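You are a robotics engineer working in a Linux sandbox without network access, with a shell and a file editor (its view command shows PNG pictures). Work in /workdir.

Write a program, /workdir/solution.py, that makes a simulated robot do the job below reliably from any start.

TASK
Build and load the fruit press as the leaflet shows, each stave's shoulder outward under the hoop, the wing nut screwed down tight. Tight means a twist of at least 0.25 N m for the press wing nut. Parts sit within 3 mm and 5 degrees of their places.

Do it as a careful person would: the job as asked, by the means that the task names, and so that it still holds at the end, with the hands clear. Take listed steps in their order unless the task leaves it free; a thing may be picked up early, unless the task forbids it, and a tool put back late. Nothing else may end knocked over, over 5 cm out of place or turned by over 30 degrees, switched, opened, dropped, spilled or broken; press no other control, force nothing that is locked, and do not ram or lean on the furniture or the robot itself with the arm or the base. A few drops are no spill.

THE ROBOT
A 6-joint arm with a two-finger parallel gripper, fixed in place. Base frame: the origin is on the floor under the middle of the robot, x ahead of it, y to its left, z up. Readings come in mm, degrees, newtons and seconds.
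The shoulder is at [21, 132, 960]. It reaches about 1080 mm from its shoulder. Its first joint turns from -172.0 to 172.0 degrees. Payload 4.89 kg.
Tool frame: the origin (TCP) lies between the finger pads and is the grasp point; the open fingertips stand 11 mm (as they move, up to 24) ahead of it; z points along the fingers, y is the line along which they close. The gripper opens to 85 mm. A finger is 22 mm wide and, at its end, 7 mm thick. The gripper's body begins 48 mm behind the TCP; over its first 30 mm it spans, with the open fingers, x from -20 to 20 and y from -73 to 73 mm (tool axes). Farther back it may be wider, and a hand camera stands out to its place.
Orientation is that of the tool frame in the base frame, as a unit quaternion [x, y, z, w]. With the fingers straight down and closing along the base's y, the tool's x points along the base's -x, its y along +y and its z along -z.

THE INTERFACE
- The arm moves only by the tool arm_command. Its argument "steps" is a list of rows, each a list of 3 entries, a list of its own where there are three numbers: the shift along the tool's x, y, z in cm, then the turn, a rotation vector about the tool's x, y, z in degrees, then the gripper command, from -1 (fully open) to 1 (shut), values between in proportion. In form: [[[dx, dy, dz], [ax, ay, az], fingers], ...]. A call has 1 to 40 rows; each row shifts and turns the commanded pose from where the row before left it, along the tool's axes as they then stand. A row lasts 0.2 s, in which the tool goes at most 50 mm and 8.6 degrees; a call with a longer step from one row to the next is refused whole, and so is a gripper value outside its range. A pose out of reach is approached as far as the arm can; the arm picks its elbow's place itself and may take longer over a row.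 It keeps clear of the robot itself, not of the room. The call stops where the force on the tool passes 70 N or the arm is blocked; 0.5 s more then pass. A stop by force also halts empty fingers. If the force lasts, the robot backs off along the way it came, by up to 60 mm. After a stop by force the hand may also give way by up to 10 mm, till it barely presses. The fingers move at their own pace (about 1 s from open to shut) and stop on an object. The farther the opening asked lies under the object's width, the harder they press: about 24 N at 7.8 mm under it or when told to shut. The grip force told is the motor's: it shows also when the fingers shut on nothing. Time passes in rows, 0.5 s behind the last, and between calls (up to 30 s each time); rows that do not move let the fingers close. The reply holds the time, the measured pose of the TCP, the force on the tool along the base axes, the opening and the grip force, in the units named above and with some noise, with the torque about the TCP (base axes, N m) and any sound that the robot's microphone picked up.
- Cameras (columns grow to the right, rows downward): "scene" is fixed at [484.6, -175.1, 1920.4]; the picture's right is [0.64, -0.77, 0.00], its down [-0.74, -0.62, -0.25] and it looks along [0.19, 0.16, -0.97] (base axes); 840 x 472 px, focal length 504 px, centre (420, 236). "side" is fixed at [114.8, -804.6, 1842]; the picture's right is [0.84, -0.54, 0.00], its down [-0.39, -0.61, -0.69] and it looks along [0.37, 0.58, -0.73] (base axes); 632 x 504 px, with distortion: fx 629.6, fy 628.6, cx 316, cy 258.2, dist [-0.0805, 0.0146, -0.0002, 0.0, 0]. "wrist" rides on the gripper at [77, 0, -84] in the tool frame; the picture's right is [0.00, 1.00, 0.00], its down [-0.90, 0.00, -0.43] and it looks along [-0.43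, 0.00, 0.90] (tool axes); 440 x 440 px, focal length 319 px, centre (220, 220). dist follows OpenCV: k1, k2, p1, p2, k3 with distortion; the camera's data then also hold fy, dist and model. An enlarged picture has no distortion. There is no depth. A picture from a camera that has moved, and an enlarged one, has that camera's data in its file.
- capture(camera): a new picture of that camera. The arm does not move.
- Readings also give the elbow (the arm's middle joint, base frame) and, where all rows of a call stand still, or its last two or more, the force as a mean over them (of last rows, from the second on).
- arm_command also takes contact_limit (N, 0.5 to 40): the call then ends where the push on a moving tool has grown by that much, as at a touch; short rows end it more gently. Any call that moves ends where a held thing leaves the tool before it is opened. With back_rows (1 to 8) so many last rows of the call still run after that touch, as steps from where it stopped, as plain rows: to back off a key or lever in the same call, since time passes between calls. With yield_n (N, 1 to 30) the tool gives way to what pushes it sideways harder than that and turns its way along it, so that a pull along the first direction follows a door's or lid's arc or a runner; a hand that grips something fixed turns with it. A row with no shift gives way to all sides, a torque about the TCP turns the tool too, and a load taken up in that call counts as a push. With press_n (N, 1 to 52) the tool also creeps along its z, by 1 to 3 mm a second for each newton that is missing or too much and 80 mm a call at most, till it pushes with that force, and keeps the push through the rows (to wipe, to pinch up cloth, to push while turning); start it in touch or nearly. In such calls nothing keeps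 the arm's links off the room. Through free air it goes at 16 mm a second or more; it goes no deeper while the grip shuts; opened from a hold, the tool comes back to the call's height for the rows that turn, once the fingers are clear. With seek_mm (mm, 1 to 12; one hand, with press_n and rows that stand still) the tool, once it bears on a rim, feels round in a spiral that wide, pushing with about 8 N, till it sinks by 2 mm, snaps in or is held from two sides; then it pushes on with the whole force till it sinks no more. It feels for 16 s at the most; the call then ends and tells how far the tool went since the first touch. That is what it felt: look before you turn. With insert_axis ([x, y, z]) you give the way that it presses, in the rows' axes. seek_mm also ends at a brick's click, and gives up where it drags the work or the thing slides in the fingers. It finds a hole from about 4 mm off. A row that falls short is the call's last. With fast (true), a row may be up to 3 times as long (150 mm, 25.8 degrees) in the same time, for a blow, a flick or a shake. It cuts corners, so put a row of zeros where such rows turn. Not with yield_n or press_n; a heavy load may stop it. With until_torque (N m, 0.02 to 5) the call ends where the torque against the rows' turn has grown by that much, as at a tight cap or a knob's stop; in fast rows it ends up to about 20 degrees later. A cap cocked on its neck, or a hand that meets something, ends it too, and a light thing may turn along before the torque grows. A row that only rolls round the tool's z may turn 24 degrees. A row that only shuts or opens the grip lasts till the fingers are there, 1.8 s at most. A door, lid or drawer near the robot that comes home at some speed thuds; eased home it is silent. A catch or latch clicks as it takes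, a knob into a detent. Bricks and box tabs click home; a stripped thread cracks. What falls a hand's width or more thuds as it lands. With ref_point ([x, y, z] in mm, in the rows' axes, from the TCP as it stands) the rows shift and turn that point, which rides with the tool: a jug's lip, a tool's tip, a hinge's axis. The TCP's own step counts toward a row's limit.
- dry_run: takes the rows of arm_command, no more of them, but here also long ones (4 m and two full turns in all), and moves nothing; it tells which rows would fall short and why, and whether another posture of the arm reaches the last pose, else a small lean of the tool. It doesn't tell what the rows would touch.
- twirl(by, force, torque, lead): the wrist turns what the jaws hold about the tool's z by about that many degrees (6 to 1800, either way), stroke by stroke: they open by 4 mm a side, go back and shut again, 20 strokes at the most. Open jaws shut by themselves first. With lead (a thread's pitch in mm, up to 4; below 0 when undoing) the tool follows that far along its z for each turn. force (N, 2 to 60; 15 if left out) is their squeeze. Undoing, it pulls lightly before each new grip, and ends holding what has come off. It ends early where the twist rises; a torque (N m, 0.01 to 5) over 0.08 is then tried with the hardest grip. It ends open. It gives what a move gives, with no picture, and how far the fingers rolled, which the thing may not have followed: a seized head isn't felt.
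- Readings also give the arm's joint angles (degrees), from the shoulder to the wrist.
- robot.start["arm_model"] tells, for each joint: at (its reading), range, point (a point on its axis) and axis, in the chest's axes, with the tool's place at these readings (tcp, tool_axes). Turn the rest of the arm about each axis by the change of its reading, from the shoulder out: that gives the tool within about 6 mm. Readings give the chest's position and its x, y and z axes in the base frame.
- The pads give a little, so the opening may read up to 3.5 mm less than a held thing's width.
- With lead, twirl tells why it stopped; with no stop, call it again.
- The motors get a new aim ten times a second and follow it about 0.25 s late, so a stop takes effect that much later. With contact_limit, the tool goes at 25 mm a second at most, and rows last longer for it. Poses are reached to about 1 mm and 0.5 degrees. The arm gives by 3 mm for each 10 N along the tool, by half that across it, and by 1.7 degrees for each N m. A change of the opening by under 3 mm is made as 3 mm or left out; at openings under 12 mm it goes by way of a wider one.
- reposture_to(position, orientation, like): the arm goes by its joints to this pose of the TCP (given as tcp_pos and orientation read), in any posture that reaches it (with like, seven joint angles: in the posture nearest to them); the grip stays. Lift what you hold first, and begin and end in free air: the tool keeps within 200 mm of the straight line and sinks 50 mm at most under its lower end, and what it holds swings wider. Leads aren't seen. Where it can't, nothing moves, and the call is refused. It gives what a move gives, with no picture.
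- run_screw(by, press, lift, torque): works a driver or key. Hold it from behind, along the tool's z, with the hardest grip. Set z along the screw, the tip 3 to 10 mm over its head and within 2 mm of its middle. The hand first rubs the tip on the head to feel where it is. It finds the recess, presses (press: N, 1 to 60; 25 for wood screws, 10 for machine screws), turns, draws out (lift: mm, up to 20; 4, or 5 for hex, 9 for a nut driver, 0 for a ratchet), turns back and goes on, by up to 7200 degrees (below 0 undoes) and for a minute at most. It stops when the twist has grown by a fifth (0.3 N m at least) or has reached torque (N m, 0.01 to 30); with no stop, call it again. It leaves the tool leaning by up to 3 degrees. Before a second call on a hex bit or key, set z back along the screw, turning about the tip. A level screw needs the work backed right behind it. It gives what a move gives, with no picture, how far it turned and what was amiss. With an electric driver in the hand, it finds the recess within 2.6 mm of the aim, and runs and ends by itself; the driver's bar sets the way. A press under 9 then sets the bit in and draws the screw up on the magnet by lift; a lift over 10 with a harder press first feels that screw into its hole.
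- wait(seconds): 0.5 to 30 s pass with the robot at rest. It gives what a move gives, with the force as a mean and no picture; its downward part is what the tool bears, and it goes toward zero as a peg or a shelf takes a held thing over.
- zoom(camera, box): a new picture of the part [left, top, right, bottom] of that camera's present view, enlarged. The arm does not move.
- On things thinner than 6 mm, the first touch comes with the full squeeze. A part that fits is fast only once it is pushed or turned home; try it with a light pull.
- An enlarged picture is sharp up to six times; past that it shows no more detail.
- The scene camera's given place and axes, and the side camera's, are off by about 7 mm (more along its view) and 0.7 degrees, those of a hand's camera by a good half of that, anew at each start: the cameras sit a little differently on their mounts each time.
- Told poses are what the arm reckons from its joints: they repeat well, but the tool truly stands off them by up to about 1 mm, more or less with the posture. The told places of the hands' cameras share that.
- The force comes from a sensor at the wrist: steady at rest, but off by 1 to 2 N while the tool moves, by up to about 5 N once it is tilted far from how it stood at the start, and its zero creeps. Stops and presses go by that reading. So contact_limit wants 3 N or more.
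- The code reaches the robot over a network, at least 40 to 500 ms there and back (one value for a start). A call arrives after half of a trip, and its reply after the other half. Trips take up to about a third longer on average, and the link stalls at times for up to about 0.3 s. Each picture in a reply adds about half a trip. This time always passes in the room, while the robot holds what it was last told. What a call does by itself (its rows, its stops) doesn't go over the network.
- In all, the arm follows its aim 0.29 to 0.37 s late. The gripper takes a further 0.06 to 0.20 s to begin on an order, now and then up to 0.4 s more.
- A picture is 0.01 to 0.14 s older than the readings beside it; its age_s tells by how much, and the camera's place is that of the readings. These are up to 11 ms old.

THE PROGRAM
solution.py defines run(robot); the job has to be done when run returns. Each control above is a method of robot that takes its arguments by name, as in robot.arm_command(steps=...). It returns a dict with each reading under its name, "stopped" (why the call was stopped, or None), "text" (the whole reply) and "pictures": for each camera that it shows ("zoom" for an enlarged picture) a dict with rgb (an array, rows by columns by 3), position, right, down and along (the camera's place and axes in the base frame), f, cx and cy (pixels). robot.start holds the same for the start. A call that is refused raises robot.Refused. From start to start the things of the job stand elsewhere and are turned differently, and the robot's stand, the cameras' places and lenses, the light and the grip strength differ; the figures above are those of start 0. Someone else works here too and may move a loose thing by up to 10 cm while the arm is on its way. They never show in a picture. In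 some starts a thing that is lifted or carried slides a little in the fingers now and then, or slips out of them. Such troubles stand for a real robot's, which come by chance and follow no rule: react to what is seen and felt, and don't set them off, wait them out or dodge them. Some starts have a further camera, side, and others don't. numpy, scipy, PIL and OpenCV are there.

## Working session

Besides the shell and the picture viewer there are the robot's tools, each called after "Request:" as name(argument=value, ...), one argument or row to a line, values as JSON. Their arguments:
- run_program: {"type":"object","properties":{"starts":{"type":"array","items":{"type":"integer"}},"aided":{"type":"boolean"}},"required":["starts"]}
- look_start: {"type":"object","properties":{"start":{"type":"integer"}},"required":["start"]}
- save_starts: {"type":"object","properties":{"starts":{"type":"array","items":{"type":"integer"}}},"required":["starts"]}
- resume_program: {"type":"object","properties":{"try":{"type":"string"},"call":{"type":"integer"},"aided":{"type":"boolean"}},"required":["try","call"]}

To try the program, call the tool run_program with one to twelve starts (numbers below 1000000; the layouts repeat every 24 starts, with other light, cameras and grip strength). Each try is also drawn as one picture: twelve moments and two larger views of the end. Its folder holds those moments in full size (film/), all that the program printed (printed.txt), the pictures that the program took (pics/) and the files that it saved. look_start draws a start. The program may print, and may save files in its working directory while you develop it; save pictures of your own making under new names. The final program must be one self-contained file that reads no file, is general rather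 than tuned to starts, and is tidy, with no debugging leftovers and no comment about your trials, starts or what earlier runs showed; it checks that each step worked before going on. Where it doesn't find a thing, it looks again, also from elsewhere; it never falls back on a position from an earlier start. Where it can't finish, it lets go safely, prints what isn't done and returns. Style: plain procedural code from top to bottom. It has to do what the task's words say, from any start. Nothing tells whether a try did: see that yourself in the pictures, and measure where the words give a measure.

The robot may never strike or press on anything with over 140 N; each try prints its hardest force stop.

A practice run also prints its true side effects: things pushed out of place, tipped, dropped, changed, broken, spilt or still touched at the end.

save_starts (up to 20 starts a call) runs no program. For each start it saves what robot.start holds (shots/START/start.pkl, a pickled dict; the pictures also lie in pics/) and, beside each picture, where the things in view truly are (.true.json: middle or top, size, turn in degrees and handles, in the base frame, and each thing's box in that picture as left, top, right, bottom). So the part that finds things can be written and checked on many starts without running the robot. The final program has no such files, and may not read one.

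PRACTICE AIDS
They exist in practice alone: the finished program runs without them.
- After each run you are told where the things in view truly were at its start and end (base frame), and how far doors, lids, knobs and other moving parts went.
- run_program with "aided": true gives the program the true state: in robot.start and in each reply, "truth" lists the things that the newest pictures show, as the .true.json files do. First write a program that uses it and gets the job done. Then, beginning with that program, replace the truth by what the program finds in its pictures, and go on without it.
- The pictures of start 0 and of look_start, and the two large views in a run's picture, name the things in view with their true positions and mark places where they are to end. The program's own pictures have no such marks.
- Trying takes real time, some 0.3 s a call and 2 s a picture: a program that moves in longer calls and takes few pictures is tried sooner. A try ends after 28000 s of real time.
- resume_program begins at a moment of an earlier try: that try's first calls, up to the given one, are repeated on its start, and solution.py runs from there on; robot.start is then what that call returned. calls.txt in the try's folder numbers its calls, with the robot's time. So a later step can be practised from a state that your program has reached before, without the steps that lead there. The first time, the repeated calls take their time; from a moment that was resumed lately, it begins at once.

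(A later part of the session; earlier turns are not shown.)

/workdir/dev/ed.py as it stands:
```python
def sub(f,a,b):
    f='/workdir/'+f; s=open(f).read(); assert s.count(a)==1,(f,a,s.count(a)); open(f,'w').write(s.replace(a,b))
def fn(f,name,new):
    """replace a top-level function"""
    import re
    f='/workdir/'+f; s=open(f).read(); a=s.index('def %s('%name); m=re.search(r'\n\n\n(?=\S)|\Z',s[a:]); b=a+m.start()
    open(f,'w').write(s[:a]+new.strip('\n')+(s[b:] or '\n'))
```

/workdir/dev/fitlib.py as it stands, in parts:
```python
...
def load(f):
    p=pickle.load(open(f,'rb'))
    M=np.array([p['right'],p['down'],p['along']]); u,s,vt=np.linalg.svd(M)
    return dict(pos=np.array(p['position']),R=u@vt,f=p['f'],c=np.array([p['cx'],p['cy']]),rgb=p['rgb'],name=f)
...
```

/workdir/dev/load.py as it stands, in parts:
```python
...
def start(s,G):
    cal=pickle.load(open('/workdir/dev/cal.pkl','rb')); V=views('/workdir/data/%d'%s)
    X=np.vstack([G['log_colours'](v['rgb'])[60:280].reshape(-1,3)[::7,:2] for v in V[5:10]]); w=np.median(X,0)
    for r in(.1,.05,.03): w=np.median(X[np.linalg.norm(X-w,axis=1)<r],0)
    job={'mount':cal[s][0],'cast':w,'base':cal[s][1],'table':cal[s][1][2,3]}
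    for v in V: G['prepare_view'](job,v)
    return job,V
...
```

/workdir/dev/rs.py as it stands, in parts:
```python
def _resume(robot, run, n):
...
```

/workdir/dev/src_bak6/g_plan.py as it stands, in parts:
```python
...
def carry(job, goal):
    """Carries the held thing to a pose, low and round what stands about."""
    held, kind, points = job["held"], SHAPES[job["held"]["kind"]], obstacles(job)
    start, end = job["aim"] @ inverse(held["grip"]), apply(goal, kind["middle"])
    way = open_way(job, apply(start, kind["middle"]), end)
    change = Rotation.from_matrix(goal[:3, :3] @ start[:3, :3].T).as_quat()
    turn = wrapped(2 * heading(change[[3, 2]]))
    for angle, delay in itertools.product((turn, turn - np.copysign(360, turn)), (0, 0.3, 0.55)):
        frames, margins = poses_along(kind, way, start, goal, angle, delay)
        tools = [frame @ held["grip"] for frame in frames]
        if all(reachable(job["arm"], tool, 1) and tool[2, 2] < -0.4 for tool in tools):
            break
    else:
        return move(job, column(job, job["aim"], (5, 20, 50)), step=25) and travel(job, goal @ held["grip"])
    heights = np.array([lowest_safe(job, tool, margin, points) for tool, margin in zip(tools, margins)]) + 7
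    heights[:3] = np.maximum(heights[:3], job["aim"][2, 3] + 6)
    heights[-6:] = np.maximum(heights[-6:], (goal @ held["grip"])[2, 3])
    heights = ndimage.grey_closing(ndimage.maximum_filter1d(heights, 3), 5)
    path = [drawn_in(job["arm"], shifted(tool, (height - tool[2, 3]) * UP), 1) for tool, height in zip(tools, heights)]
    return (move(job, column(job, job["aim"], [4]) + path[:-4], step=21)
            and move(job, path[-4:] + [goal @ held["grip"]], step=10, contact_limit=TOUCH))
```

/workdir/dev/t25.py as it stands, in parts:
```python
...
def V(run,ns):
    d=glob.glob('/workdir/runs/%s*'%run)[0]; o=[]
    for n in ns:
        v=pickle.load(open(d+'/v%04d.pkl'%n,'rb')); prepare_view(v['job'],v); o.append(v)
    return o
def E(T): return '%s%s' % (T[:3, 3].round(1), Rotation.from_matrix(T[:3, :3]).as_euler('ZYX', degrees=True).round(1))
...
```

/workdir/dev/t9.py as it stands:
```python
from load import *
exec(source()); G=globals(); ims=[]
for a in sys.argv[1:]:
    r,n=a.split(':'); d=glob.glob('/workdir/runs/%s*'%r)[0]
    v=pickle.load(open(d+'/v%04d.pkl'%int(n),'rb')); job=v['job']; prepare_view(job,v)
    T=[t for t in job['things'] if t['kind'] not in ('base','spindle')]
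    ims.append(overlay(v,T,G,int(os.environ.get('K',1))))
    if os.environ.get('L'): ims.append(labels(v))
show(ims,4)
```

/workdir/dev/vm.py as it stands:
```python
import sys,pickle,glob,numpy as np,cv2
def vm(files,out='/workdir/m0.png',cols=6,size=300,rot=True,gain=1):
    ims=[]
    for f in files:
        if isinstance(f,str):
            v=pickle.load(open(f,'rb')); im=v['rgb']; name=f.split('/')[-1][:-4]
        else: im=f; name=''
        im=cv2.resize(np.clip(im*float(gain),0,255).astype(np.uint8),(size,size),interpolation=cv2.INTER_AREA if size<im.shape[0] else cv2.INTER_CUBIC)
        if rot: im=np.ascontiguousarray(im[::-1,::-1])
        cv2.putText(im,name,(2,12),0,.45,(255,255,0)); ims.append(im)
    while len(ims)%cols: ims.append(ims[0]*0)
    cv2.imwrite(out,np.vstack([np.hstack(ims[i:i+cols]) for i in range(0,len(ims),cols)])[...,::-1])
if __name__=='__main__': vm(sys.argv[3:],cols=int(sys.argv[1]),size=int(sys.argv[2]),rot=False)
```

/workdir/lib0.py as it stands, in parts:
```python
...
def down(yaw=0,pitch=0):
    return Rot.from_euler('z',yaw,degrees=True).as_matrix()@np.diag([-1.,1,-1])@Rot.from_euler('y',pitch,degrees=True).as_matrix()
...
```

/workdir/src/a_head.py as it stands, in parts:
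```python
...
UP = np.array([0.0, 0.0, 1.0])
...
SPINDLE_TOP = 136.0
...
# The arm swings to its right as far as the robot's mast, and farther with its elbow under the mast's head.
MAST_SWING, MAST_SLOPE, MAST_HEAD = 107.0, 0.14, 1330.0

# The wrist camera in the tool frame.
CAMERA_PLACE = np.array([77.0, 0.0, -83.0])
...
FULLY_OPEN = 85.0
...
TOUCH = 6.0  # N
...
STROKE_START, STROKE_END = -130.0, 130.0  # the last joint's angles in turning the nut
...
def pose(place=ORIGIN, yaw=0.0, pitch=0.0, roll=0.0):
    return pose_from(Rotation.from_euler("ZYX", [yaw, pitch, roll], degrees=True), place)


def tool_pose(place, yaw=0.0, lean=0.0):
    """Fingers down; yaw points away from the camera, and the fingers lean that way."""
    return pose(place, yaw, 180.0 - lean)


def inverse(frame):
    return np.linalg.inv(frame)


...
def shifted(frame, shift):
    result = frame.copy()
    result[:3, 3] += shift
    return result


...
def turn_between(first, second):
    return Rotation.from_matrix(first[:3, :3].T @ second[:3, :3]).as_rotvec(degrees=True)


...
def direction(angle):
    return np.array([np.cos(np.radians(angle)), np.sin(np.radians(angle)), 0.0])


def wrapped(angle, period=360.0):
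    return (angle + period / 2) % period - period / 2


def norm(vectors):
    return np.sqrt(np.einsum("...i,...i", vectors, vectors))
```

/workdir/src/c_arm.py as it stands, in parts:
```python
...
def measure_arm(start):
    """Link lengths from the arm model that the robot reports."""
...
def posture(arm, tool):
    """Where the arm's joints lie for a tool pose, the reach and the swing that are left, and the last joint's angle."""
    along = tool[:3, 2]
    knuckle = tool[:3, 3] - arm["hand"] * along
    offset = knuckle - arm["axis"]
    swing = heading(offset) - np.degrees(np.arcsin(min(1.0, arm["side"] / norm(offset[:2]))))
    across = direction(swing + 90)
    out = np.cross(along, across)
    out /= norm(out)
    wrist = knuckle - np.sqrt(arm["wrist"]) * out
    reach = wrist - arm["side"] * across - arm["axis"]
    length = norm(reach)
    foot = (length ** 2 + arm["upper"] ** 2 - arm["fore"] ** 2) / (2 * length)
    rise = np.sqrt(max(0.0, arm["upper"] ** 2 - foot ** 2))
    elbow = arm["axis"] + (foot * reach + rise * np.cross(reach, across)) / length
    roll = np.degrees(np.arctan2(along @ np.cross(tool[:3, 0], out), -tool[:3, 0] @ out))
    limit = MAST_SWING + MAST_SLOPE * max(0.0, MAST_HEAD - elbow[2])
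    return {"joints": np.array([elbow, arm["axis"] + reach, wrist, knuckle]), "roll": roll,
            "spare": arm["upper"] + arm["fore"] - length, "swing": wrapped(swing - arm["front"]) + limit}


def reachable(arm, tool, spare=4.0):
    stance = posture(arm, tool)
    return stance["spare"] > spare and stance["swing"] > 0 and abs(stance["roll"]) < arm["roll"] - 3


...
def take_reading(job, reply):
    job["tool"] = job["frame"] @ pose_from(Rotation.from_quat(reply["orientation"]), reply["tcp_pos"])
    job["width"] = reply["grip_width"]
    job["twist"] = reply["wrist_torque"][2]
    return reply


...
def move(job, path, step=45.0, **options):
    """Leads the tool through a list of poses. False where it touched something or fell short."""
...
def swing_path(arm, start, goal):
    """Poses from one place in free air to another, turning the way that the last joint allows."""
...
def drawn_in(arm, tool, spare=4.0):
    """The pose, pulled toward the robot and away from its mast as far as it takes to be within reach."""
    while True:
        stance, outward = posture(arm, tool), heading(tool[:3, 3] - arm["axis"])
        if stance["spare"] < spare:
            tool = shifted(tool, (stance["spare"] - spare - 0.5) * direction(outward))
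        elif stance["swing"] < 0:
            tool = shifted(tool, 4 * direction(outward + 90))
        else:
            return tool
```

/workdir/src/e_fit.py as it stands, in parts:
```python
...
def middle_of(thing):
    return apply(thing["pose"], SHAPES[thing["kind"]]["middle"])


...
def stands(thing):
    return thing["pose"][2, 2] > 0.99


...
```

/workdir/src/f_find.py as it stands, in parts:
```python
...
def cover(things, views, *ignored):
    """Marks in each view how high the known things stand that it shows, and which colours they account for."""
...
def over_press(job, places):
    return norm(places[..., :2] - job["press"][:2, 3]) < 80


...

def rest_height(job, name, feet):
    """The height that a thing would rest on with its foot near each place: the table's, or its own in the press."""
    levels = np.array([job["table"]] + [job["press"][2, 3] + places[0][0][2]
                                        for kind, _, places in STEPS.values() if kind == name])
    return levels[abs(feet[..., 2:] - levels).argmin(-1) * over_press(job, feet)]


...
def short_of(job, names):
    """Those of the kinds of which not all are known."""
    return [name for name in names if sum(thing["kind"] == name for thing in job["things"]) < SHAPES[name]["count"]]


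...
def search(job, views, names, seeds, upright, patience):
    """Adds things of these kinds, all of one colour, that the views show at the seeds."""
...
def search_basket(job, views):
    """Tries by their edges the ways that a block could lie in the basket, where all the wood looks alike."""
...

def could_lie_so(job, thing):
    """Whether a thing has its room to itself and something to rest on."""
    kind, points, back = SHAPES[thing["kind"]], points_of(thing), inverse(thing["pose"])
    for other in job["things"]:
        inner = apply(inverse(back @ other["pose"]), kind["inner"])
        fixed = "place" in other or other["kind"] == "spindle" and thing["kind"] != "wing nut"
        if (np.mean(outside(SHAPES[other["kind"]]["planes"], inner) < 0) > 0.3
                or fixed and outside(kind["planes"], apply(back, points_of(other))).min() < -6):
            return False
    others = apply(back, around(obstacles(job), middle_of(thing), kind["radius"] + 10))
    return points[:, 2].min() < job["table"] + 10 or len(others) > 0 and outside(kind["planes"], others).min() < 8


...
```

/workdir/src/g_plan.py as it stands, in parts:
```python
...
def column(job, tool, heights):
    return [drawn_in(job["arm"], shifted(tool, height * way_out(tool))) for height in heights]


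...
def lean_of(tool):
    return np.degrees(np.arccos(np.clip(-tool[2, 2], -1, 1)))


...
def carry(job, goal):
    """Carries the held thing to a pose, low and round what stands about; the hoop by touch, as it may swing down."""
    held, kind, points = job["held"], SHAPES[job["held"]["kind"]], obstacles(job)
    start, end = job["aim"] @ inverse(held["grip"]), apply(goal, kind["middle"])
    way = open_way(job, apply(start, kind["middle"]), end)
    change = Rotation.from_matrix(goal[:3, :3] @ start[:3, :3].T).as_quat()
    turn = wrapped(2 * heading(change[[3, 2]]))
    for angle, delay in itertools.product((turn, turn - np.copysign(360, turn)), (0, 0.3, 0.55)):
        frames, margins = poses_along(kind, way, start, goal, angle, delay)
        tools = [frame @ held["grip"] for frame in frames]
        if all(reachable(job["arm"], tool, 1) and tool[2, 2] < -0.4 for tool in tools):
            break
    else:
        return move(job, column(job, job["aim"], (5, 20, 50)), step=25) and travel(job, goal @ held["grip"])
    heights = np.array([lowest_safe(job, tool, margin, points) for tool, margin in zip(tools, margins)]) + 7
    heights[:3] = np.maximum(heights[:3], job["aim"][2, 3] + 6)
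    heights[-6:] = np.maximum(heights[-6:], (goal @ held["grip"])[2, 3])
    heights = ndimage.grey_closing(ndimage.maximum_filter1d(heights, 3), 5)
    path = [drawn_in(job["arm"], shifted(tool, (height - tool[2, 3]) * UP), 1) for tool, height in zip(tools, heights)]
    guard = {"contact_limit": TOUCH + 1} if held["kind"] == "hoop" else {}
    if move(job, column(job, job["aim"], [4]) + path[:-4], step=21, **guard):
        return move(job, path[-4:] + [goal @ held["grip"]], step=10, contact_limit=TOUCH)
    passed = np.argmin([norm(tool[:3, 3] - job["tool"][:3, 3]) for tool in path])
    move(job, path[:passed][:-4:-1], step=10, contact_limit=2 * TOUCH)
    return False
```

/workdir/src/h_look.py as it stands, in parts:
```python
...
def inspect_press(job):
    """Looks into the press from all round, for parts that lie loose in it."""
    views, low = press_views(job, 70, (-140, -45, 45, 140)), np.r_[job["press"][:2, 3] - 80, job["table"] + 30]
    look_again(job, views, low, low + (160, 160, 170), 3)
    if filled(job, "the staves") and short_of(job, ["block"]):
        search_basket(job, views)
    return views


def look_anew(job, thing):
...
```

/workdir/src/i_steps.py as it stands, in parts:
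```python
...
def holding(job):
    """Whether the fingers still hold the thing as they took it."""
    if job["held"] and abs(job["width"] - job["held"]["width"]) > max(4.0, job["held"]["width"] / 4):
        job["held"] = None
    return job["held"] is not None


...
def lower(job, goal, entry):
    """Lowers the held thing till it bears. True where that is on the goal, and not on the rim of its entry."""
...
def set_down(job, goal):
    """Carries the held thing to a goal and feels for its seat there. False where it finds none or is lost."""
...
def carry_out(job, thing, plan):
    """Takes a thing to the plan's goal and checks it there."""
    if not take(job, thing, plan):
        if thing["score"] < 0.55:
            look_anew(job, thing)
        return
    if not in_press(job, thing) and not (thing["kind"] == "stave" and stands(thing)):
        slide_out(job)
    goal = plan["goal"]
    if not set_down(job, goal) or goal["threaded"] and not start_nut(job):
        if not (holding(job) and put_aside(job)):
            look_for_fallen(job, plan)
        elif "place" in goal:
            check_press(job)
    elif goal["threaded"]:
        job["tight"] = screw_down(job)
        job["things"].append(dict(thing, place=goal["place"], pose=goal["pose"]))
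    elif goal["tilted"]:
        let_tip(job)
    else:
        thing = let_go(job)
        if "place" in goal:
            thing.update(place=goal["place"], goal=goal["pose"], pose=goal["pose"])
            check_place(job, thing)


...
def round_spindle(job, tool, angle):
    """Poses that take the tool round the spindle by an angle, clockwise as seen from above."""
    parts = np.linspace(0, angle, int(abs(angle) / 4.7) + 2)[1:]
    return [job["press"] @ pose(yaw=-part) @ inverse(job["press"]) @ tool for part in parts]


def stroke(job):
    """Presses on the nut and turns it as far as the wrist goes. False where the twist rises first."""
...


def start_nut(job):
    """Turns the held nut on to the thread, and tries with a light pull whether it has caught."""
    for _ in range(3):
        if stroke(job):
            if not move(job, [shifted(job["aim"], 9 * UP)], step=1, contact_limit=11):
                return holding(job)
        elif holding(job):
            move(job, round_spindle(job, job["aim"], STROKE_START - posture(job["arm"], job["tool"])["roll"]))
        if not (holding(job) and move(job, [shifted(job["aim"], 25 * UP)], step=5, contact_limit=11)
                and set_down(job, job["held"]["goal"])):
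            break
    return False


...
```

View /workdir/runs/062_start109/film.png

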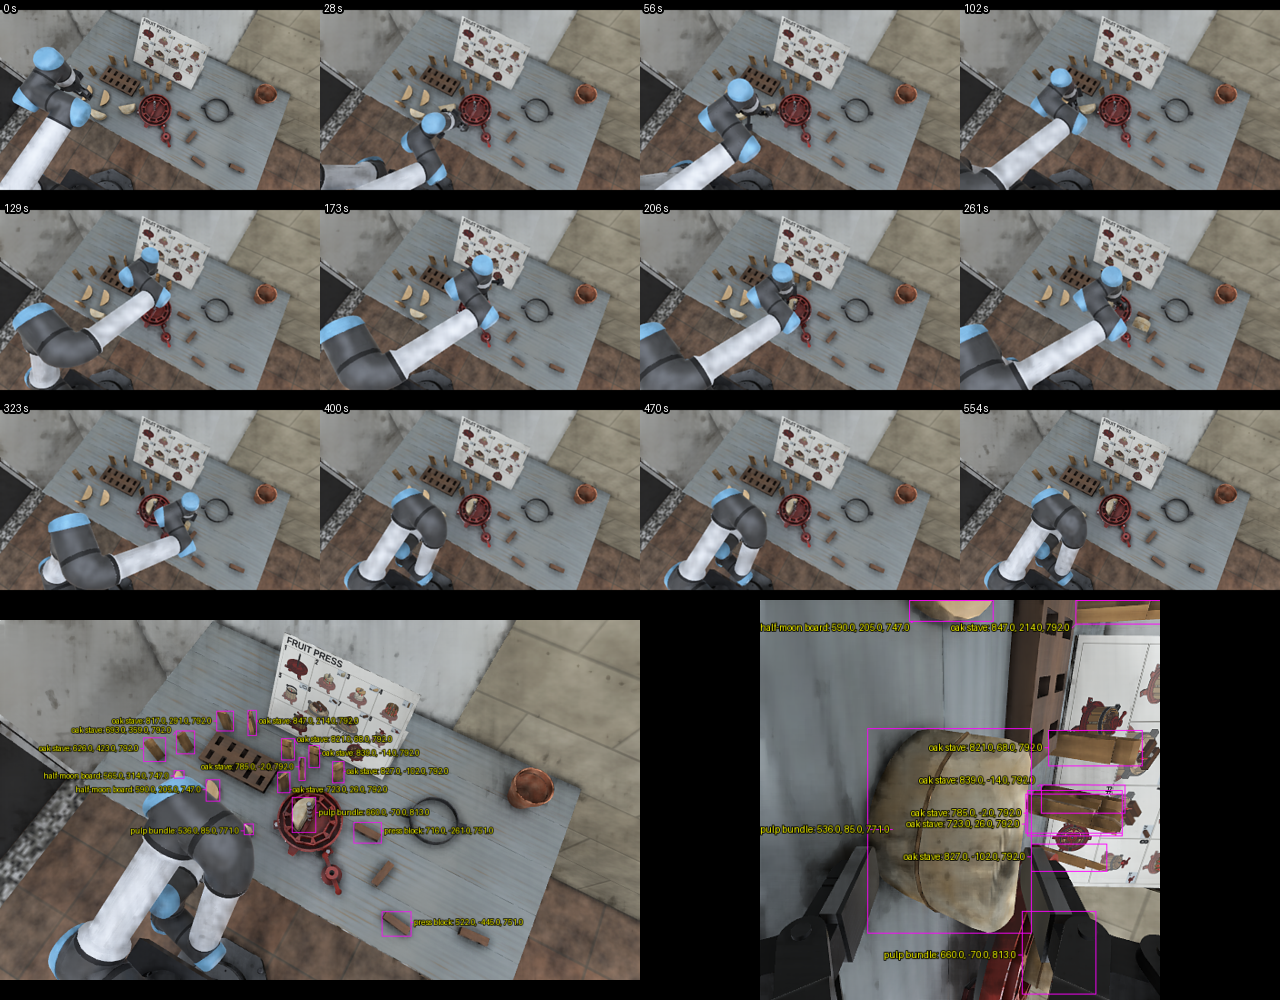

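```bash
cd /workdir; grep -h -B1 "'steps': 10, 'contact_limit': 11" runs/0[3-6]*/calls.log | grep -v '^--' | python -c "
import sys,re
L=sys.stdin.readlines(); out=[]
for a,b in zip(L[::2],L[1::2]):
    g=lambda s:(eval(re.search(r' p(\[.*?\])',s)[1])[2],eval(re.search(r' F(\[.*?\])',s)[1])[2])
    r=re.search(r'row (\d+)',b); out.append('%s:%.1f/%.0f'%(r[1] if r else '-',g(b)[0]-g(a)[0],g(b)[1]-g(a)[1]))
print(' '.join(out))
"; awk '{n=substr($1,2)+0} n>=441 && n<=446' runs/062_start108/calls.log | cut -c1-170; grep -m2 "would meet" runs/034_start38/calls.log | cut -c1-260; cd dev; cat load.py rs.py; sed -n 1,40p t25.py; cat t38.py
```

```text
8:0.1/-8 8:0.0/-7 10:0.0/-5 8:0.3/-6 9:0.0/-3 10:0.0/-4 9:0.1/-4 10:0.1/-8 9:0.1/-9 10:0.0/-6 8:0.3/-6 9:0.0/-3 8:0.1/-8 10:0.0/-4 10:0.1/-6 10:0.0/-4 9:0.1/-5 8:0.1/-5 10:0.1/-4 10:0.1/-5 8:0.0/-5 10:0.0/-6 8:0.0/-4 8:0.0/-7 8:0.0/-3 10:0.1/-6 10:0.3/-4 8:0.0/-8 9:0.0/-8 10:0.0/-5 10:3.6/-9 9:0.2/-6 10:0.0/-3 9:0.1/-2 10:0.0/-5 9:0.0/-7 9:0.0/-6 -:2.3/-17 9:0.0/-3 10:0.1/-4 8:0.0/-9 8:0.8/-7 10:3.2/-5 8:0.0/-6 -:0.1/-16 7:0.1/-8
#441 arm_ {'steps': 16, 'contact_limit': 6.0} t1137.3 p[710.0, -149.8, 947.6] F[-0.1, -0.8, -2.8] T[0.1, 0.07, 0.01] w35.9/24.6 stopped in row 9: TOUCH 
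#442 arm_ {'steps': 40, 'press_n': 6, 'until_torque': 0.15} t1146.0 p[709.9, -150.3, 946.7] F[-3.3, -2.0, 1.6] T[0.0, 0.3, 0.05] w35.9/25.2  
#443 arm_ {'steps': 17, 'press_n': 6, 'until_torque': 0.15} t1150.2 p[709.7, -150.2, 946.3] F[-4.2, -1.0, 3.8] T[-0.04, 0.16, 0.05] w35.9/24.2  
#444 arm_ {'steps': 10, 'contact_limit': 11} t1152.9 p[710.2, -149.8, 948.6] F[-1.0, -2.3, -13.4] T[-0.01, 0.2, -0.03] w35.9/24.5  
#445 arm_ {'steps': 6, 'contact_limit': 11} t1154.3 p[711.1, -149.3, 963.4] F[-4.0, 0.3, 5.7] T[0.2, 0.17, -0.04] w35.9/24.9 stopped in row 4: TOUCH 
#446 arm_ {'steps': 35} t1158.4 p[710.3, -197.7, 972.5] F[-0.6, 0.2, 2.1] T[0.03, 0.08, -0.02] w0.0/19.8 stopped in row 7: the held thing left the tool; the commanded pos
#24 arm_ {'steps': 26} t46.1 p[-96.7, -720.9, 1053.6] F[0.5, -0.4, -0.1] T[0.06, 0.08, 0.0] w85.3/0.1  {'out of reach, approached as far as the arm can': "row 20 (row 20: the arm would meet the robot's body; short by 14.0 mm and 3.0 degrees)"}
#26 arm_ {'steps': 9} t47.4 p[-96.3, -721.0, 1053.6] F[0.7, -0.2, -0.2] T[0.04, 0.09, -0.01] w85.3/0.0  {'out of reach, approached as far as the arm can': "row 1 (row 1: the arm would meet the robot's body; short by 20.0 mm and 6.0 degrees)"}
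import sys,glob,pickle,os,time
import numpy as np
np.set_printoptions(suppress=True,precision=2,linewidth=170)
sys.path.insert(0,'/workdir/dev')
from vm import vm
def source(names='abcdefghijk'):
    return ''.join(open(f).read() for f in sorted(glob.glob('/workdir/src/*.py')) if os.path.basename(f)[0] in names)
def views(d): return [dict(pickle.load(open(f,'rb')),name=f) for f in sorted(glob.glob(str(d)+'/v*.pkl'))]
import cv2
def truth_things(V,G):
    T={}
    for v in V:
        for t in v['truth'] or []: T[(t['name'],tuple(t['centre']))]=t
    o=[]
    for t in T.values():
        k={'oak stave':'stave','pulp bundle':'pulp bundle','half-moon board':'board','press block':'block'}[t['name']]
        o.append({'kind':k,'pose':G['pose']((t['centre'][0],t['centre'][1],t['foot_top_z'][0]),t['yaw'])})
    return o
def overlay(v,things,G,k=2,gain=1.2):
    im=cv2.resize(np.clip(v['rgb']*gain,0,255).astype(np.uint8),None,fx=k,fy=k,interpolation=cv2.INTER_CUBIC)
    for t in things:
        if np.abs(G['project'](v,G['middle_of'](t))-220).max()>400: continue
        P,N=G['outline'](t,v)
        for u in G['project'](v,P): cv2.circle(im,tuple(np.round(((u+.5)*k-.5)*16).astype(int).tolist()),14,(0,255,0),-1,cv2.LINE_AA,4)
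    return im
PAL={'table':(128,128,128),'dark':(0,0,0),'white':(255,255,255),'red':(255,0,0),'pale':(255,255,120),'oak':(0,200,0),'brown':(0,80,255)}
def labels(v):
    im=sum(v['colours'][k][...,None]*np.array(c) for k,c in PAL.items())
    return (im*(.4+.6*v['clear'][...,None])+(1-v['clear'][...,None])*np.array([60,0,60])).clip(0,255).astype(np.uint8)
def start(s,G):
    cal=pickle.load(open('/workdir/dev/cal.pkl','rb')); V=views('/workdir/data/%d'%s)
    X=np.vstack([G['log_colours'](v['rgb'])[60:280].reshape(-1,3)[::7,:2] for v in V[5:10]]); w=np.median(X,0)
    for r in(.1,.05,.03): w=np.median(X[np.linalg.norm(X-w,axis=1)<r],0)
    job={'mount':cal[s][0],'cast':w,'base':cal[s][1],'table':cal[s][1][2,3]}
    for v in V: G['prepare_view'](job,v)
    return job,V
def rect(v,G,o,ex,ey,xr,yr,res,grid=10,gain=1.2):
    xs=np.arange(xr[0],xr[1],res); ys=np.arange(yr[1],yr[0],-res); X,Y=np.meshgrid(xs,ys)
    P=np.array(o,float)+X[...,None]*np.array(ex,float)+Y[...,None]*np.array(ey,float)
    u=G['project'](v,P).astype(np.float32)
    im=cv2.remap(v['rgb'],u[...,0],u[...,1],cv2.INTER_CUBIC)
    im=np.clip(im*float(gain),0,255).astype(np.uint8); ov=im.copy()
    for x in np.arange(np.ceil(xr[0]/grid)*grid,xr[1],grid):
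        i=int(round((x-xr[0])/res)); cv2.line(ov,(i,0),(i,9999),(0,255,0),1); cv2.putText(im,'%g'%x,(i+1,12),0,.35,(255,255,0))
    for y in np.arange(np.ceil(yr[0]/grid)*grid,yr[1],grid):
        i=int(round((yr[1]-y)/res)); cv2.line(ov,(0,i),(9999,i),(0,255,0),1); cv2.putText(im,'%g'%y,(1,i-2),0,.35,(255,255,0))
    return cv2.addWeighted(im,.8,ov,.2,0)
def show(ims,cols=9,out='/workdir/m0.png'):
    rows=[ims[i:i+cols] for i in range(0,len(ims),cols)]; o=[]
    for r in rows:
        h=max(i.shape[0] for i in r); o.append(np.hstack([np.pad(i,((0,h-i.shape[0]),(0,4),(0,0))) for i in r]))
    w=max(i.shape[1] for i in o)
    cv2.imwrite(out,np.vstack([np.pad(i,((0,4),(0,w-i.shape[1]),(0,0))) for i in o])[...,::-1])
def old_views(d,names,G,tool_from=True):
    o={}
    for n in names:
        p=pickle.load(open('/workdir/runs/%s/%s.pkl'%(d,n),'rb')); v=G['make_view'](p,None,85)
        v['tool']=v['told']@np.linalg.inv(G['camera_pose'](np.eye(4))); o[n]=v
    return o
def _resume(robot, run, n):
    import glob
    d = glob.glob('/workdir/runs/%s*' % run)[0]
    job = _pk.load(open(d + '/v%04d.pkl' % n, 'rb'))['job']; job['robot'] = robot
    for f in sorted(glob.glob(d + '/v*.pkl')):
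        if 'bare' in job: break
        job.update({k: v for k, v in _pk.load(open(f, 'rb'))['job'].items() if k == 'bare'})
    job.setdefault('tight', False); job['arm'].setdefault('front', -heading(job.get('frame', np.eye(4))[0, :3])); job.setdefault('frame', np.eye(4))
    return job
from load import *
exec(source()); G=globals(); exec(open('rs.py').read().replace('_pk','pickle'))
def V(run,ns):
    d=glob.glob('/workdir/runs/%s*'%run)[0]; o=[]
    for n in ns:
        v=pickle.load(open(d+'/v%04d.pkl'%n,'rb')); prepare_view(v['job'],v); o.append(v)
    return o
def E(T): return '%s%s' % (T[:3, 3].round(1), Rotation.from_matrix(T[:3, :3]).as_euler('ZYX', degrees=True).round(1))
if __name__=='__main__':
  job=_resume(None,'048_start72',398); b=[t for t in job['things'] if 'left' in t][0]; print(E(b['pose']))
  job2=_resume(None,'048_start72',402); print(E([t for t in job2['things'] if 'left' in t][0]['pose']))
  ims=[]
  for ns in ((398,400),(402,404,406,408)):
    vs=V('048_start72',ns); cover(job["things"],vs,b)
    for v in vs:
        t=dict(b); judge(t,[v]); print(v['n'],{k:round(float(t[k]),2) for k in ('score','fill','sights')})
        c=project(v,middle_of(b)).astype(int); crop=lambda im,k:im[max(0,(c[1]-70)*k):(c[1]+70)*k,max(0,(c[0]-70)*k):(c[0]+70)*k]
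        ims+= [crop(overlay(v,[b],G,2),2),cv2.resize(crop(labels(v),1),None,fx=2,fy=2,interpolation=0)]
        print('   tint',np.median(sample(v['tints'],project(v,apply(b['pose'],SHAPES['block']['inner']))),axis=0)*[1,1,4])
    f=best_fit('block',[b['pose']],vs,STACKED,(4,2,1.5,1)); print(E(f['pose']),f['score'],f['fill'])
  show(ims,6)
exec(open('t25.py').read().split("if __name__")[0])
_s=settle
def settle(*a):
    t=_s(*a); print('     cand',E(inverse(a[0]['press'])@t['pose']),'s%.2f f%.2f v%.1f'%(t['score'],t['fill'],t['sights']),could_lie_so(a[0],t)); return t
for a in sys.argv[1:]:
    r,n=a.split(':'); n=int(n); job=_resume(None,r,n); vs=V(r,[n-6,n-4,n-2,n])
    job['things']=[t for t in job['things'] if not (t['kind']=='block' and is_loose(t))]
    cover(job['things'],vs); k=len(job['things']); t0=time.time(); print(a,[t['place'] for t in placed(job) if t['kind']=='block'])
    search_basket(job,vs); cover(job['things'],vs); print('   again'); search_basket(job,vs); print('  ->',[E(inverse(job['press'])@t['pose']) for t in job['things'][k:]],'%.0fs'%(time.time()-t0))
```

```bash
cd /workdir/dev; cat > t39.py <<'E'
exec(open('t25.py').read().split("if __name__")[0])
v=V('062_start109',[149])[0]; job=v['job']; st=posture(job['arm'],v['tool']); print(job['arm']); print(st['joints']-job['arm']['axis'], st['spare'], E(v['tool']))
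v=V('062_start109',[142])[0]; st=posture(job['arm'],v['tool']); print(st['joints']-job['arm']['axis'], st['spare'])
R=[]
for d in sorted(glob.glob('/workdir/runs/0[56]*')):
    if '109' in d: continue
    for f in sorted(glob.glob(d+'/v*.pkl'))[::3]:
        v=pickle.load(open(f,'rb')); a=v['job']['arm']; a.setdefault('front',0); st=posture(a,v['tool']); J=st['joints']-a['axis']
        R.append((norm(J[1,:2]),J[1,2],norm(J[2,:2]),norm(J[3,:2]),norm(J[1])))
R=np.array(R); print(len(R)); print(R[np.argsort(R[:,0])[:12]])
E
time python t39.py
```

```text
{'axis': array([ 60.  ,  -0.18, 960.  ]), 'upper': np.float64(425.00029115701574), 'fore': np.float64(392.0592413149841), 'wrist': np.float64(10001.091949491949), 'side': np.float64(133.96426), 'hand': np.float64(242.02865000000003), 'roll': 175.0, 'front': -0.16851774568176658}
[[ 364.99  -80.58  202.27]
 [ 163.45  -36.08 -131.07]
 [ 192.33   94.73 -131.07]
 [ 243.56   83.42  -45.93]] 604.4658266630793 [510.9  83.4 789.3][ 90.   -0.1 121. ]
[[ 345.21  -68.22  238.32]
 [ 190.22  -37.59 -120.49]
 [ 216.19   93.83 -120.49]
 [ 267.55   83.68  -35.28]] 588.7767293021232
2274
[[270.74 163.01 302.07 394.06 316.02]
 [270.98 149.6  302.29 392.97 309.53]
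 [271.95  16.59 303.16 384.7  272.45]
 [273.25 216.74 304.26 396.46 348.77]
 [281.67 244.61 311.87 404.52 373.06]
 [281.76 243.92 311.99 404.56 372.68]
 [282.04 243.9  312.25 404.81 372.88]
 [298.44 135.55 327.15 420.44 327.78]
 [302.84 222.07 331.15 424.51 375.53]
 [303.22 221.7  331.52 424.91 375.62]
 [306.48 221.4  334.52 428.02 378.08]
 [306.77 208.42 334.69 428.16 370.87]]
real	0m2.306s
user	0m1.599s
sys	0m0.678s
```

```bash
cd /workdir/dev; L=1 python t9.py 062_start108:457 062_start108:459 062_start124:547 062_start124:551
```

```text
(no output)
```

View /workdir/m0.png

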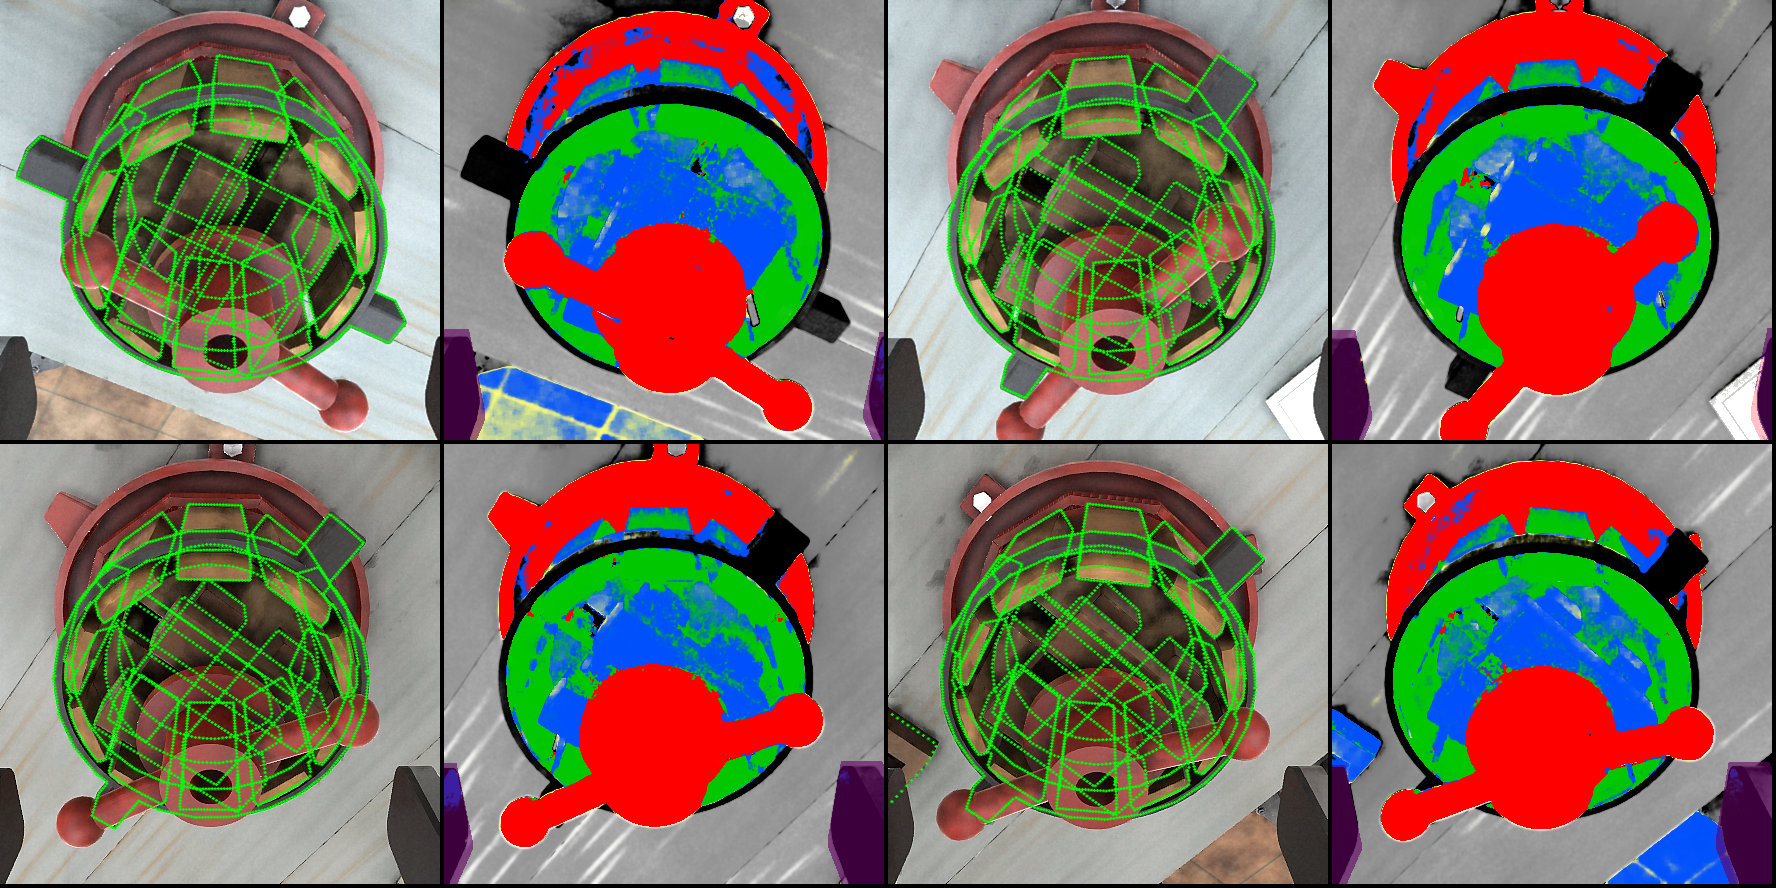

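```bash
cd /workdir; python - <<'E'
import sys; sys.path.insert(0,'dev')
from ed import *
fn('src/i_steps.py','start_nut','''
def start_nut(job):
    """Turns the held nut on to the thread, and tries with a light pull whether it has caught."""
    for _ in range(3):
        if not stroke(job) and holding(job):
            move(job, round_spindle(job, job["aim"], STROKE_START - posture(job["arm"], job["tool"])["roll"]))
        move(job, [shifted(job["aim"], 3 * UP)])
        if not move(job, [shifted(job["aim"], 25 * UP)], step=1, contact_limit=8):
            return holding(job)
        if not (holding(job) and set_down(job, job["held"]["goal"])):
            break
    return False
''')
sub('src/i_steps.py','''    if not set_down(job, goal) or goal["threaded"] and not start_nut(job):
''','''    seated = goal["threaded"] and on_spindle(job, thing) or set_down(job, goal)
    if not seated or goal["threaded"] and not start_nut(job):
''')
sub('src/f_find.py','''def rest_height(''','''def on_spindle(job, thing):
    return stands(thing) and norm(middle_of(thing)[:2] - job["press"][:2, 3]) < 4


def rest_height(''')
sub('src/f_find.py','''def could_lie_so(''','''def search_spindle(job, views):
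    """Tries whether the wing nut sits on the spindle, where it is seen against the red of the base."""
    guesses = [job["press"] @ pose((SPINDLE_TOP - depth) * UP, yaw) for depth in (5, 13) for yaw in range(0, 180, 15)]
    thing = best_fit("wing nut", guesses, views, (1, 1, 6, 1, 1, 10), (10, 7, 5, 3, 2))
    if thing["score"] > 0.6 and thing["sights"] > 2:
        job["things"].append(thing)


def could_lie_so(''')
sub('src/h_look.py','''        search_basket(job, views)
''','''        search_basket(job, views)
    if short_of(job, ["wing nut"]):
        search_spindle(job, views)
''')
sub('src/g_plan.py','''    guard = {"contact_limit": TOUCH + 1} if held["kind"] == "hoop" else {}
    if move(job, column(job, job["aim"], [4]) + path[:-4], step=21, **guard):
''','''    limit = TOUCH + 1 if held["kind"] == "hoop" else 2.5 * TOUCH if over_press(job, start[:3, 3]) else None
    guard = {"contact_limit": limit} if limit else {}
    if move(job, column(job, job["aim"], [4]) + path[:-4], step=21, **guard):
''')
sub('src/g_plan.py','''    """Carries the held thing to a pose, low and round what stands about; the hoop by touch, as it may swing down."""
''','''    """Carries the held thing to a pose, low and round what stands about.

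    The hoop, which may swing down, and what comes out of the press, which may be caught, are carried by touch.
    """
''')
sub('src/a_head.py','''MAST_SWING, MAST_SLOPE, MAST_HEAD = 107.0, 0.14, 1330.0
''','''MAST_SWING, MAST_SLOPE, MAST_HEAD = 107.0, 0.14, 1330.0
NEAREST_WRIST = 215.0  # to the axis of the first joint
''')
sub('src/c_arm.py','''    """Where the arm's joints lie for a tool pose, the reach and the swing that are left, and the last joint's angle."""''',
'''    """Where the arm's joints lie for a tool pose, the last joint's angle, and how far it could still move."""''')
sub('src/c_arm.py','''            "spare": arm["upper"] + arm["fore"] - length, "swing": wrapped(swing - arm["front"]) + limit}''',
'''            "spare": arm["upper"] + arm["fore"] - length, "swing": wrapped(swing - arm["front"]) + limit,
            "inward": reach @ direction(swing) - NEAREST_WRIST}''')
sub('src/c_arm.py','''    return stance["spare"] > spare and stance["swing"] > 0 and abs(stance["roll"]) < arm["roll"] - 3''',
'''    return min(stance["spare"] - spare, stance["swing"], stance["inward"], arm["roll"] - 3 - abs(stance["roll"])) > 0''')
sub('src/c_arm.py','''    """The pose, pulled toward the robot and away from its mast as far as it takes to be within reach."""''',
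'''    """The pose, pulled toward the robot or away from its body as far as it takes to be within reach."""''')
sub('src/c_arm.py','''        elif stance["swing"] < 0:
''','''        elif stance["inward"] < 0:
            tool = shifted(tool, 4 * direction(outward))
        elif stance["swing"] < 0:
''')
E
awk 'length>120' src/*.py; grep -n "def stands" -A3 src/*.py; cd dev; cat > t40.py <<'E'
exec(open('t25.py').read().split("if __name__")[0])
_b=best_fit
def best_fit(*a):
    t=_b(*a); print('   cand',E(inverse(job['press'])@t['pose']),'s%.2f f%.2f v%.1f'%(t['score'],t['fill'],t['sights'])); return t
for a in sys.argv[1:]:
    r,n=a.split(':'); n=int(n); job=_resume(None,r,n); vs=V(r,[n-6,n-4,n-2,n])
    job['things']=[t for t in job['things'] if t['kind']!='wing nut']
    cover(job['things'],vs); t0=time.time(); search_spindle(job,vs); print(a,short_of(job,['wing nut']),'%.0fs'%(time.time()-t0))
E
python t40.py 062_start108:463 062_start124:551 062_start108:556 061_start99:175 061_start104:341 062_start109:123
cat > x_dry.py <<'E'
def _test(robot):
    job = {"robot": robot, "arm": measure_arm(robot.start), "frame": np.eye(4), "opening": FULLY_OPEN, "things": [], "held": None}
    take_reading(job, robot.start); job["aim"] = job["tool"]; arm = job['arm']
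    move(job, swing_path(arm, job['aim'], tool_pose((650, 0, 1000), 0)))
    R = np.random.default_rng(1); out = []
    while len(out) < 1500:
        r = R.choice([R.uniform(400, 650), R.uniform(400, 1100)]); place = r * direction(R.uniform(-60, 50)) + (60, 0, 740 + R.choice([R.uniform(15, 120), R.uniform(15, 380)]))
        tool = tool_pose(place, R.uniform(0, 360), R.choice([R.uniform(0, 61), R.uniform(45, 61)])) @ pose(yaw=R.choice([0, 180, 90, -90, R.uniform(0, 360)]))
        st = posture(arm, tool)
        if min(st['spare'] - 4, st['swing'], st['inward'] + 60, 172 - abs(st['roll'])) < 0: continue
        path = swing_path(arm, job['aim'], tool); path = [job['aim']] + path[:-1][::max(1, len(path) // 12)] + [tool]
        rows = [[((inverse(a) @ b)[:3, 3] / 10).tolist(), turn_between(a, b).tolist(), -1] for a, b in zip(path, path[1:])]
        try: text = robot._r.dry_run(steps=rows)['text']
        except robot.Refused as e: text = 'REFUSED ' + str(e)
        out.append((tool, st, len(rows), text))
    _pk.dump((arm, out), open('dry.pkl', 'wb'))
E
cd ..; ./build.sh dev/x_dry.py
```

```text
src/e_fit.py:17:def stands(thing):
src/e_fit.py-18-    return thing["pose"][2, 2] > 0.99
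src/e_fit.py-19-
src/e_fit.py-20-
   cand [ -0.1   0.1 127.9][81.8  0.  -0.1] s0.87 f0.99 v3.9
062_start108:463 [] 1s
   cand [  0.   -0.  127.4][61.5 -0.  -0.1] s0.88 f0.99 v3.9
062_start124:551 [] 1s
   cand [ -0.1   0.  128.3][106.8   0.1   0.1] s0.88 f0.98 v3.7
062_start108:556 [] 1s
   cand [  1.4   0.3 133.5][-0.8 -1.6 -1.3] s0.01 f0.06 v3.9
061_start99:175 ['wing nut'] 1s
   cand [ -0.1  -3.4 124.7][82.3 -0.1  0.7] s0.00 f0.02 v4.0
061_start104:341 ['wing nut'] 1s
   cand [ -1.1   0.6 111.5][148.2  -1.4   1.2] s0.08 f0.38 v4.0
062_start109:123 ['wing nut'] 1s
2207 solution.py
```

Request:
run_program(
  starts=[109],
  aided=true,
)

```text
start 109: the program ran to its end; ended at 170 s after 1501 calls; force stops 0; side effects: none; picture: runs/063_start109/film.png
truly, at the start (base frame, mm): oak stave middle [817.0, 291.0, 792.0], turned 15.0 degrees; oak stave middle [626.0, 423.0, 792.0], turned -109.0 degrees; oak stave middle [827.0, -102.0, 792.0], turned -122.0 degrees; oak stave middle [785.0, -2.0, 792.0], turned 117.0 degrees; oak stave middle [839.0, -14.0, 792.0], turned -173.0 degrees; oak stave middle [821.0, 68.0, 792.0], turned -172.0 degrees; oak stave middle [847.0, 214.0, 792.0], turned 115.0 degrees; oak stave middle [482.0, 296.0, 792.0], turned 8.0 degrees; oak stave middle [693.0, 359.0, 792.0], turned 74.0 degrees; oak stave middle [723.0, 26.0, 792.0], turned 69.0 degrees; pulp bundle middle [474.0, 180.0, 771.0], turned -174.0 degrees; half-moon board middle [590.0, 205.0, 747.0], turned -70.0 degrees; pulp bundle middle [588.0, 43.0, 771.0], turned -140.0 degrees; half-moon board middle [565.0, 314.0, 747.0], turned -80.0 degrees; press block middle [716.0, -261.0, 751.0], turned -90.0 degrees; press block middle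 [522.0, -445.0, 751.0], turned -98.0 degrees
truly, at the end (base frame, mm): oak stave middle [817.0, 291.0, 792.0], turned 15.0 degrees; oak stave middle [626.0, 423.0, 792.0], turned -109.0 degrees; oak stave middle [827.0, -102.0, 792.0], turned -122.0 degrees; oak stave middle [785.0, -2.0, 792.0], turned 117.0 degrees; oak stave middle [839.0, -14.0, 792.0], turned -173.0 degrees; oak stave middle [821.0, 68.0, 792.0], turned -172.0 degrees; oak stave middle [847.0, 214.0, 792.0], turned 115.0 degrees; oak stave middle [482.0, 296.0, 792.0], turned 8.0 degrees; oak stave middle [693.0, 359.0, 792.0], turned 74.0 degrees; oak stave middle [723.0, 26.0, 792.0], turned 69.0 degrees; pulp bundle middle [474.0, 180.0, 771.0], turned -174.0 degrees; half-moon board middle [590.0, 205.0, 747.0], turned -70.0 degrees; pulp bundle middle [588.0, 43.0, 771.0], turned -140.0 degrees; half-moon board middle [565.0, 314.0, 747.0], turned -80.0 degrees; press block middle [716.0, -261.0, 751.0], turned -90.0 degrees; press block middle [522.0, -445.0, 751.0], turned -98.0 degrees
```

```bash
cd /workdir/dev; cat > t41.py <<'E'
exec(open('t25.py').read().split("if __name__")[0])
import re,collections
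arm,out=pickle.load(open(glob.glob('/workdir/runs/%s*'%sys.argv[1])[0]+'/dry.pkl','rb'))
C=collections.Counter(re.sub(r'[-\d.]+','#',o[3])[:260] for o in out)
for k,c in C.most_common(7): print(c,repr(k))
bad=[o for o in out if 'short by' in o[3] or 'fall short' in o[3] and 'no row' not in o[3].lower()]
print(len(bad), sum(o[1]['inward']>0 for o in bad))
for tool,st,n,t in sorted(bad,key=lambda o:-o[1]['inward'])[:25]:
    J=st['joints']-arm['axis']; print(E(tool),'lean%.0f in%.0f wz%.0f sp%.0f roll%.0f n%d'%(lean_of(tool),st['inward'],J[1,2],st['spare'],st['roll'],n),re.findall(r'row \d+: [^;]*; short by [^d]*',t)[-1:])
E
python t41.py 063
```

```text
1486 'every row is in reach'
12 "would fall short: row # (row #: the arm would meet the robot's body; short by # mm and # degrees; no clear posture reaches the last pose from here; it does with the tool turned by [#, #, #] degrees about the base axes)"
1 "would fall short: row #, # (row #: the arm would meet the robot's body; short by # mm and # degrees; no clear posture reaches the last pose from here; it does with the tool turned by [#, #, #] degrees about the base axes)"
1 "would fall short: row #, #, # (row #: the arm would meet the robot's body; short by # mm and # degrees; another posture of the arm reaches the last pose)"
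14 7
[733.  628.5 757.3][ 177.5   51.5 -150.7] lean57 in588 wz-84 sp10 roll60 n17 ["row 17: the arm would meet the robot's body; short by 10.0 mm an"]
[591.4 435.4 844.3][-38.7 -59.1 180. ] lean59 in348 wz-8 sp254 roll-101 n19 ["row 19: the arm would meet the robot's body; short by 9.0 mm an"]
[552.5 162.7 790.1][125.7  60.1 180. ] lean60 in168 wz-76 sp426 roll72 n10 ["row 10: the arm would meet the robot's body; short by 6.0 mm an"]
[ 405.7 -422.6  778.7][ 38.3   0.  125.5] lean55 in47 wz-120 sp529 roll77 n21 ["row 21: the arm would meet the robot's body; short by 24.0 mm an"]
[ 426.6 -394.4  762.5][-123.9    0.  -125.9] lean54 in38 wz-127 sp534 roll-119 n13 ["row 13: the arm would meet the robot's body; short by 29.0 mm an"]
[ 513.8 -239.2  791. ][ 80.9   0.  122.9] lean57 in9 wz-104 sp570 roll53 n14 ["row 14: the arm would meet the robot's body; short by 10.0 mm an"]
[ 499.5 -254.   759.8][ -97.7    0.  -120.4] lean60 in3 wz-141 sp557 roll-132 n13 ["row 12: the arm would meet the robot's body; short by 8.0 mm an"]
[393.6 296.6 762.8][ -76.     0.  -125.8] lean54 in-21 wz-135 sp581 roll-79 n16 ["row 16: the arm would meet the robot's body; short by 4.0 mm an"]
[ 350.6 -369.   810.1][ 153.6   48.9 -147.9] lean56 in-26 wz-98 sp604 roll-27 n13 ["row 13: the arm would meet the robot's body; short by 9.0 mm an"]
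[ 487.7 -189.7  761.6][-124.7    0.  -120.8] lean59 in-37 wz-160 sp577 roll-96 n9 ["row 9: the arm would meet the robot's body; short by 31.0 mm an"]
[ 396.6 -298.4  786.8][-148.8    0.  -124.5] lean55 in-42 wz-119 sp607 roll-90 n11 ["row 11: the arm would meet the robot's body; short by 31.0 mm an"]
[402.9 300.9 757.8][ -61.8    0.  -123.9] lean56 in-43 wz-150 sp589 roll-94 n18 ["row 18: the arm would meet the robot's body; short by 9.0 mm an"]
[473.6  -8.6 792. ][ 59.9   0.  123.4] lean57 in-54 wz-116 sp618 roll101 n17 ["row 17: the arm would meet the robot's body; short by 6.0 mm an"]
[ 434.5 -266.3  757.3][ 50.4   0.  120.9] lean59 in-55 wz-162 sp590 roll77 n18 ["row 16: the arm would meet the robot's body; short by 7.0 mm an"]
```

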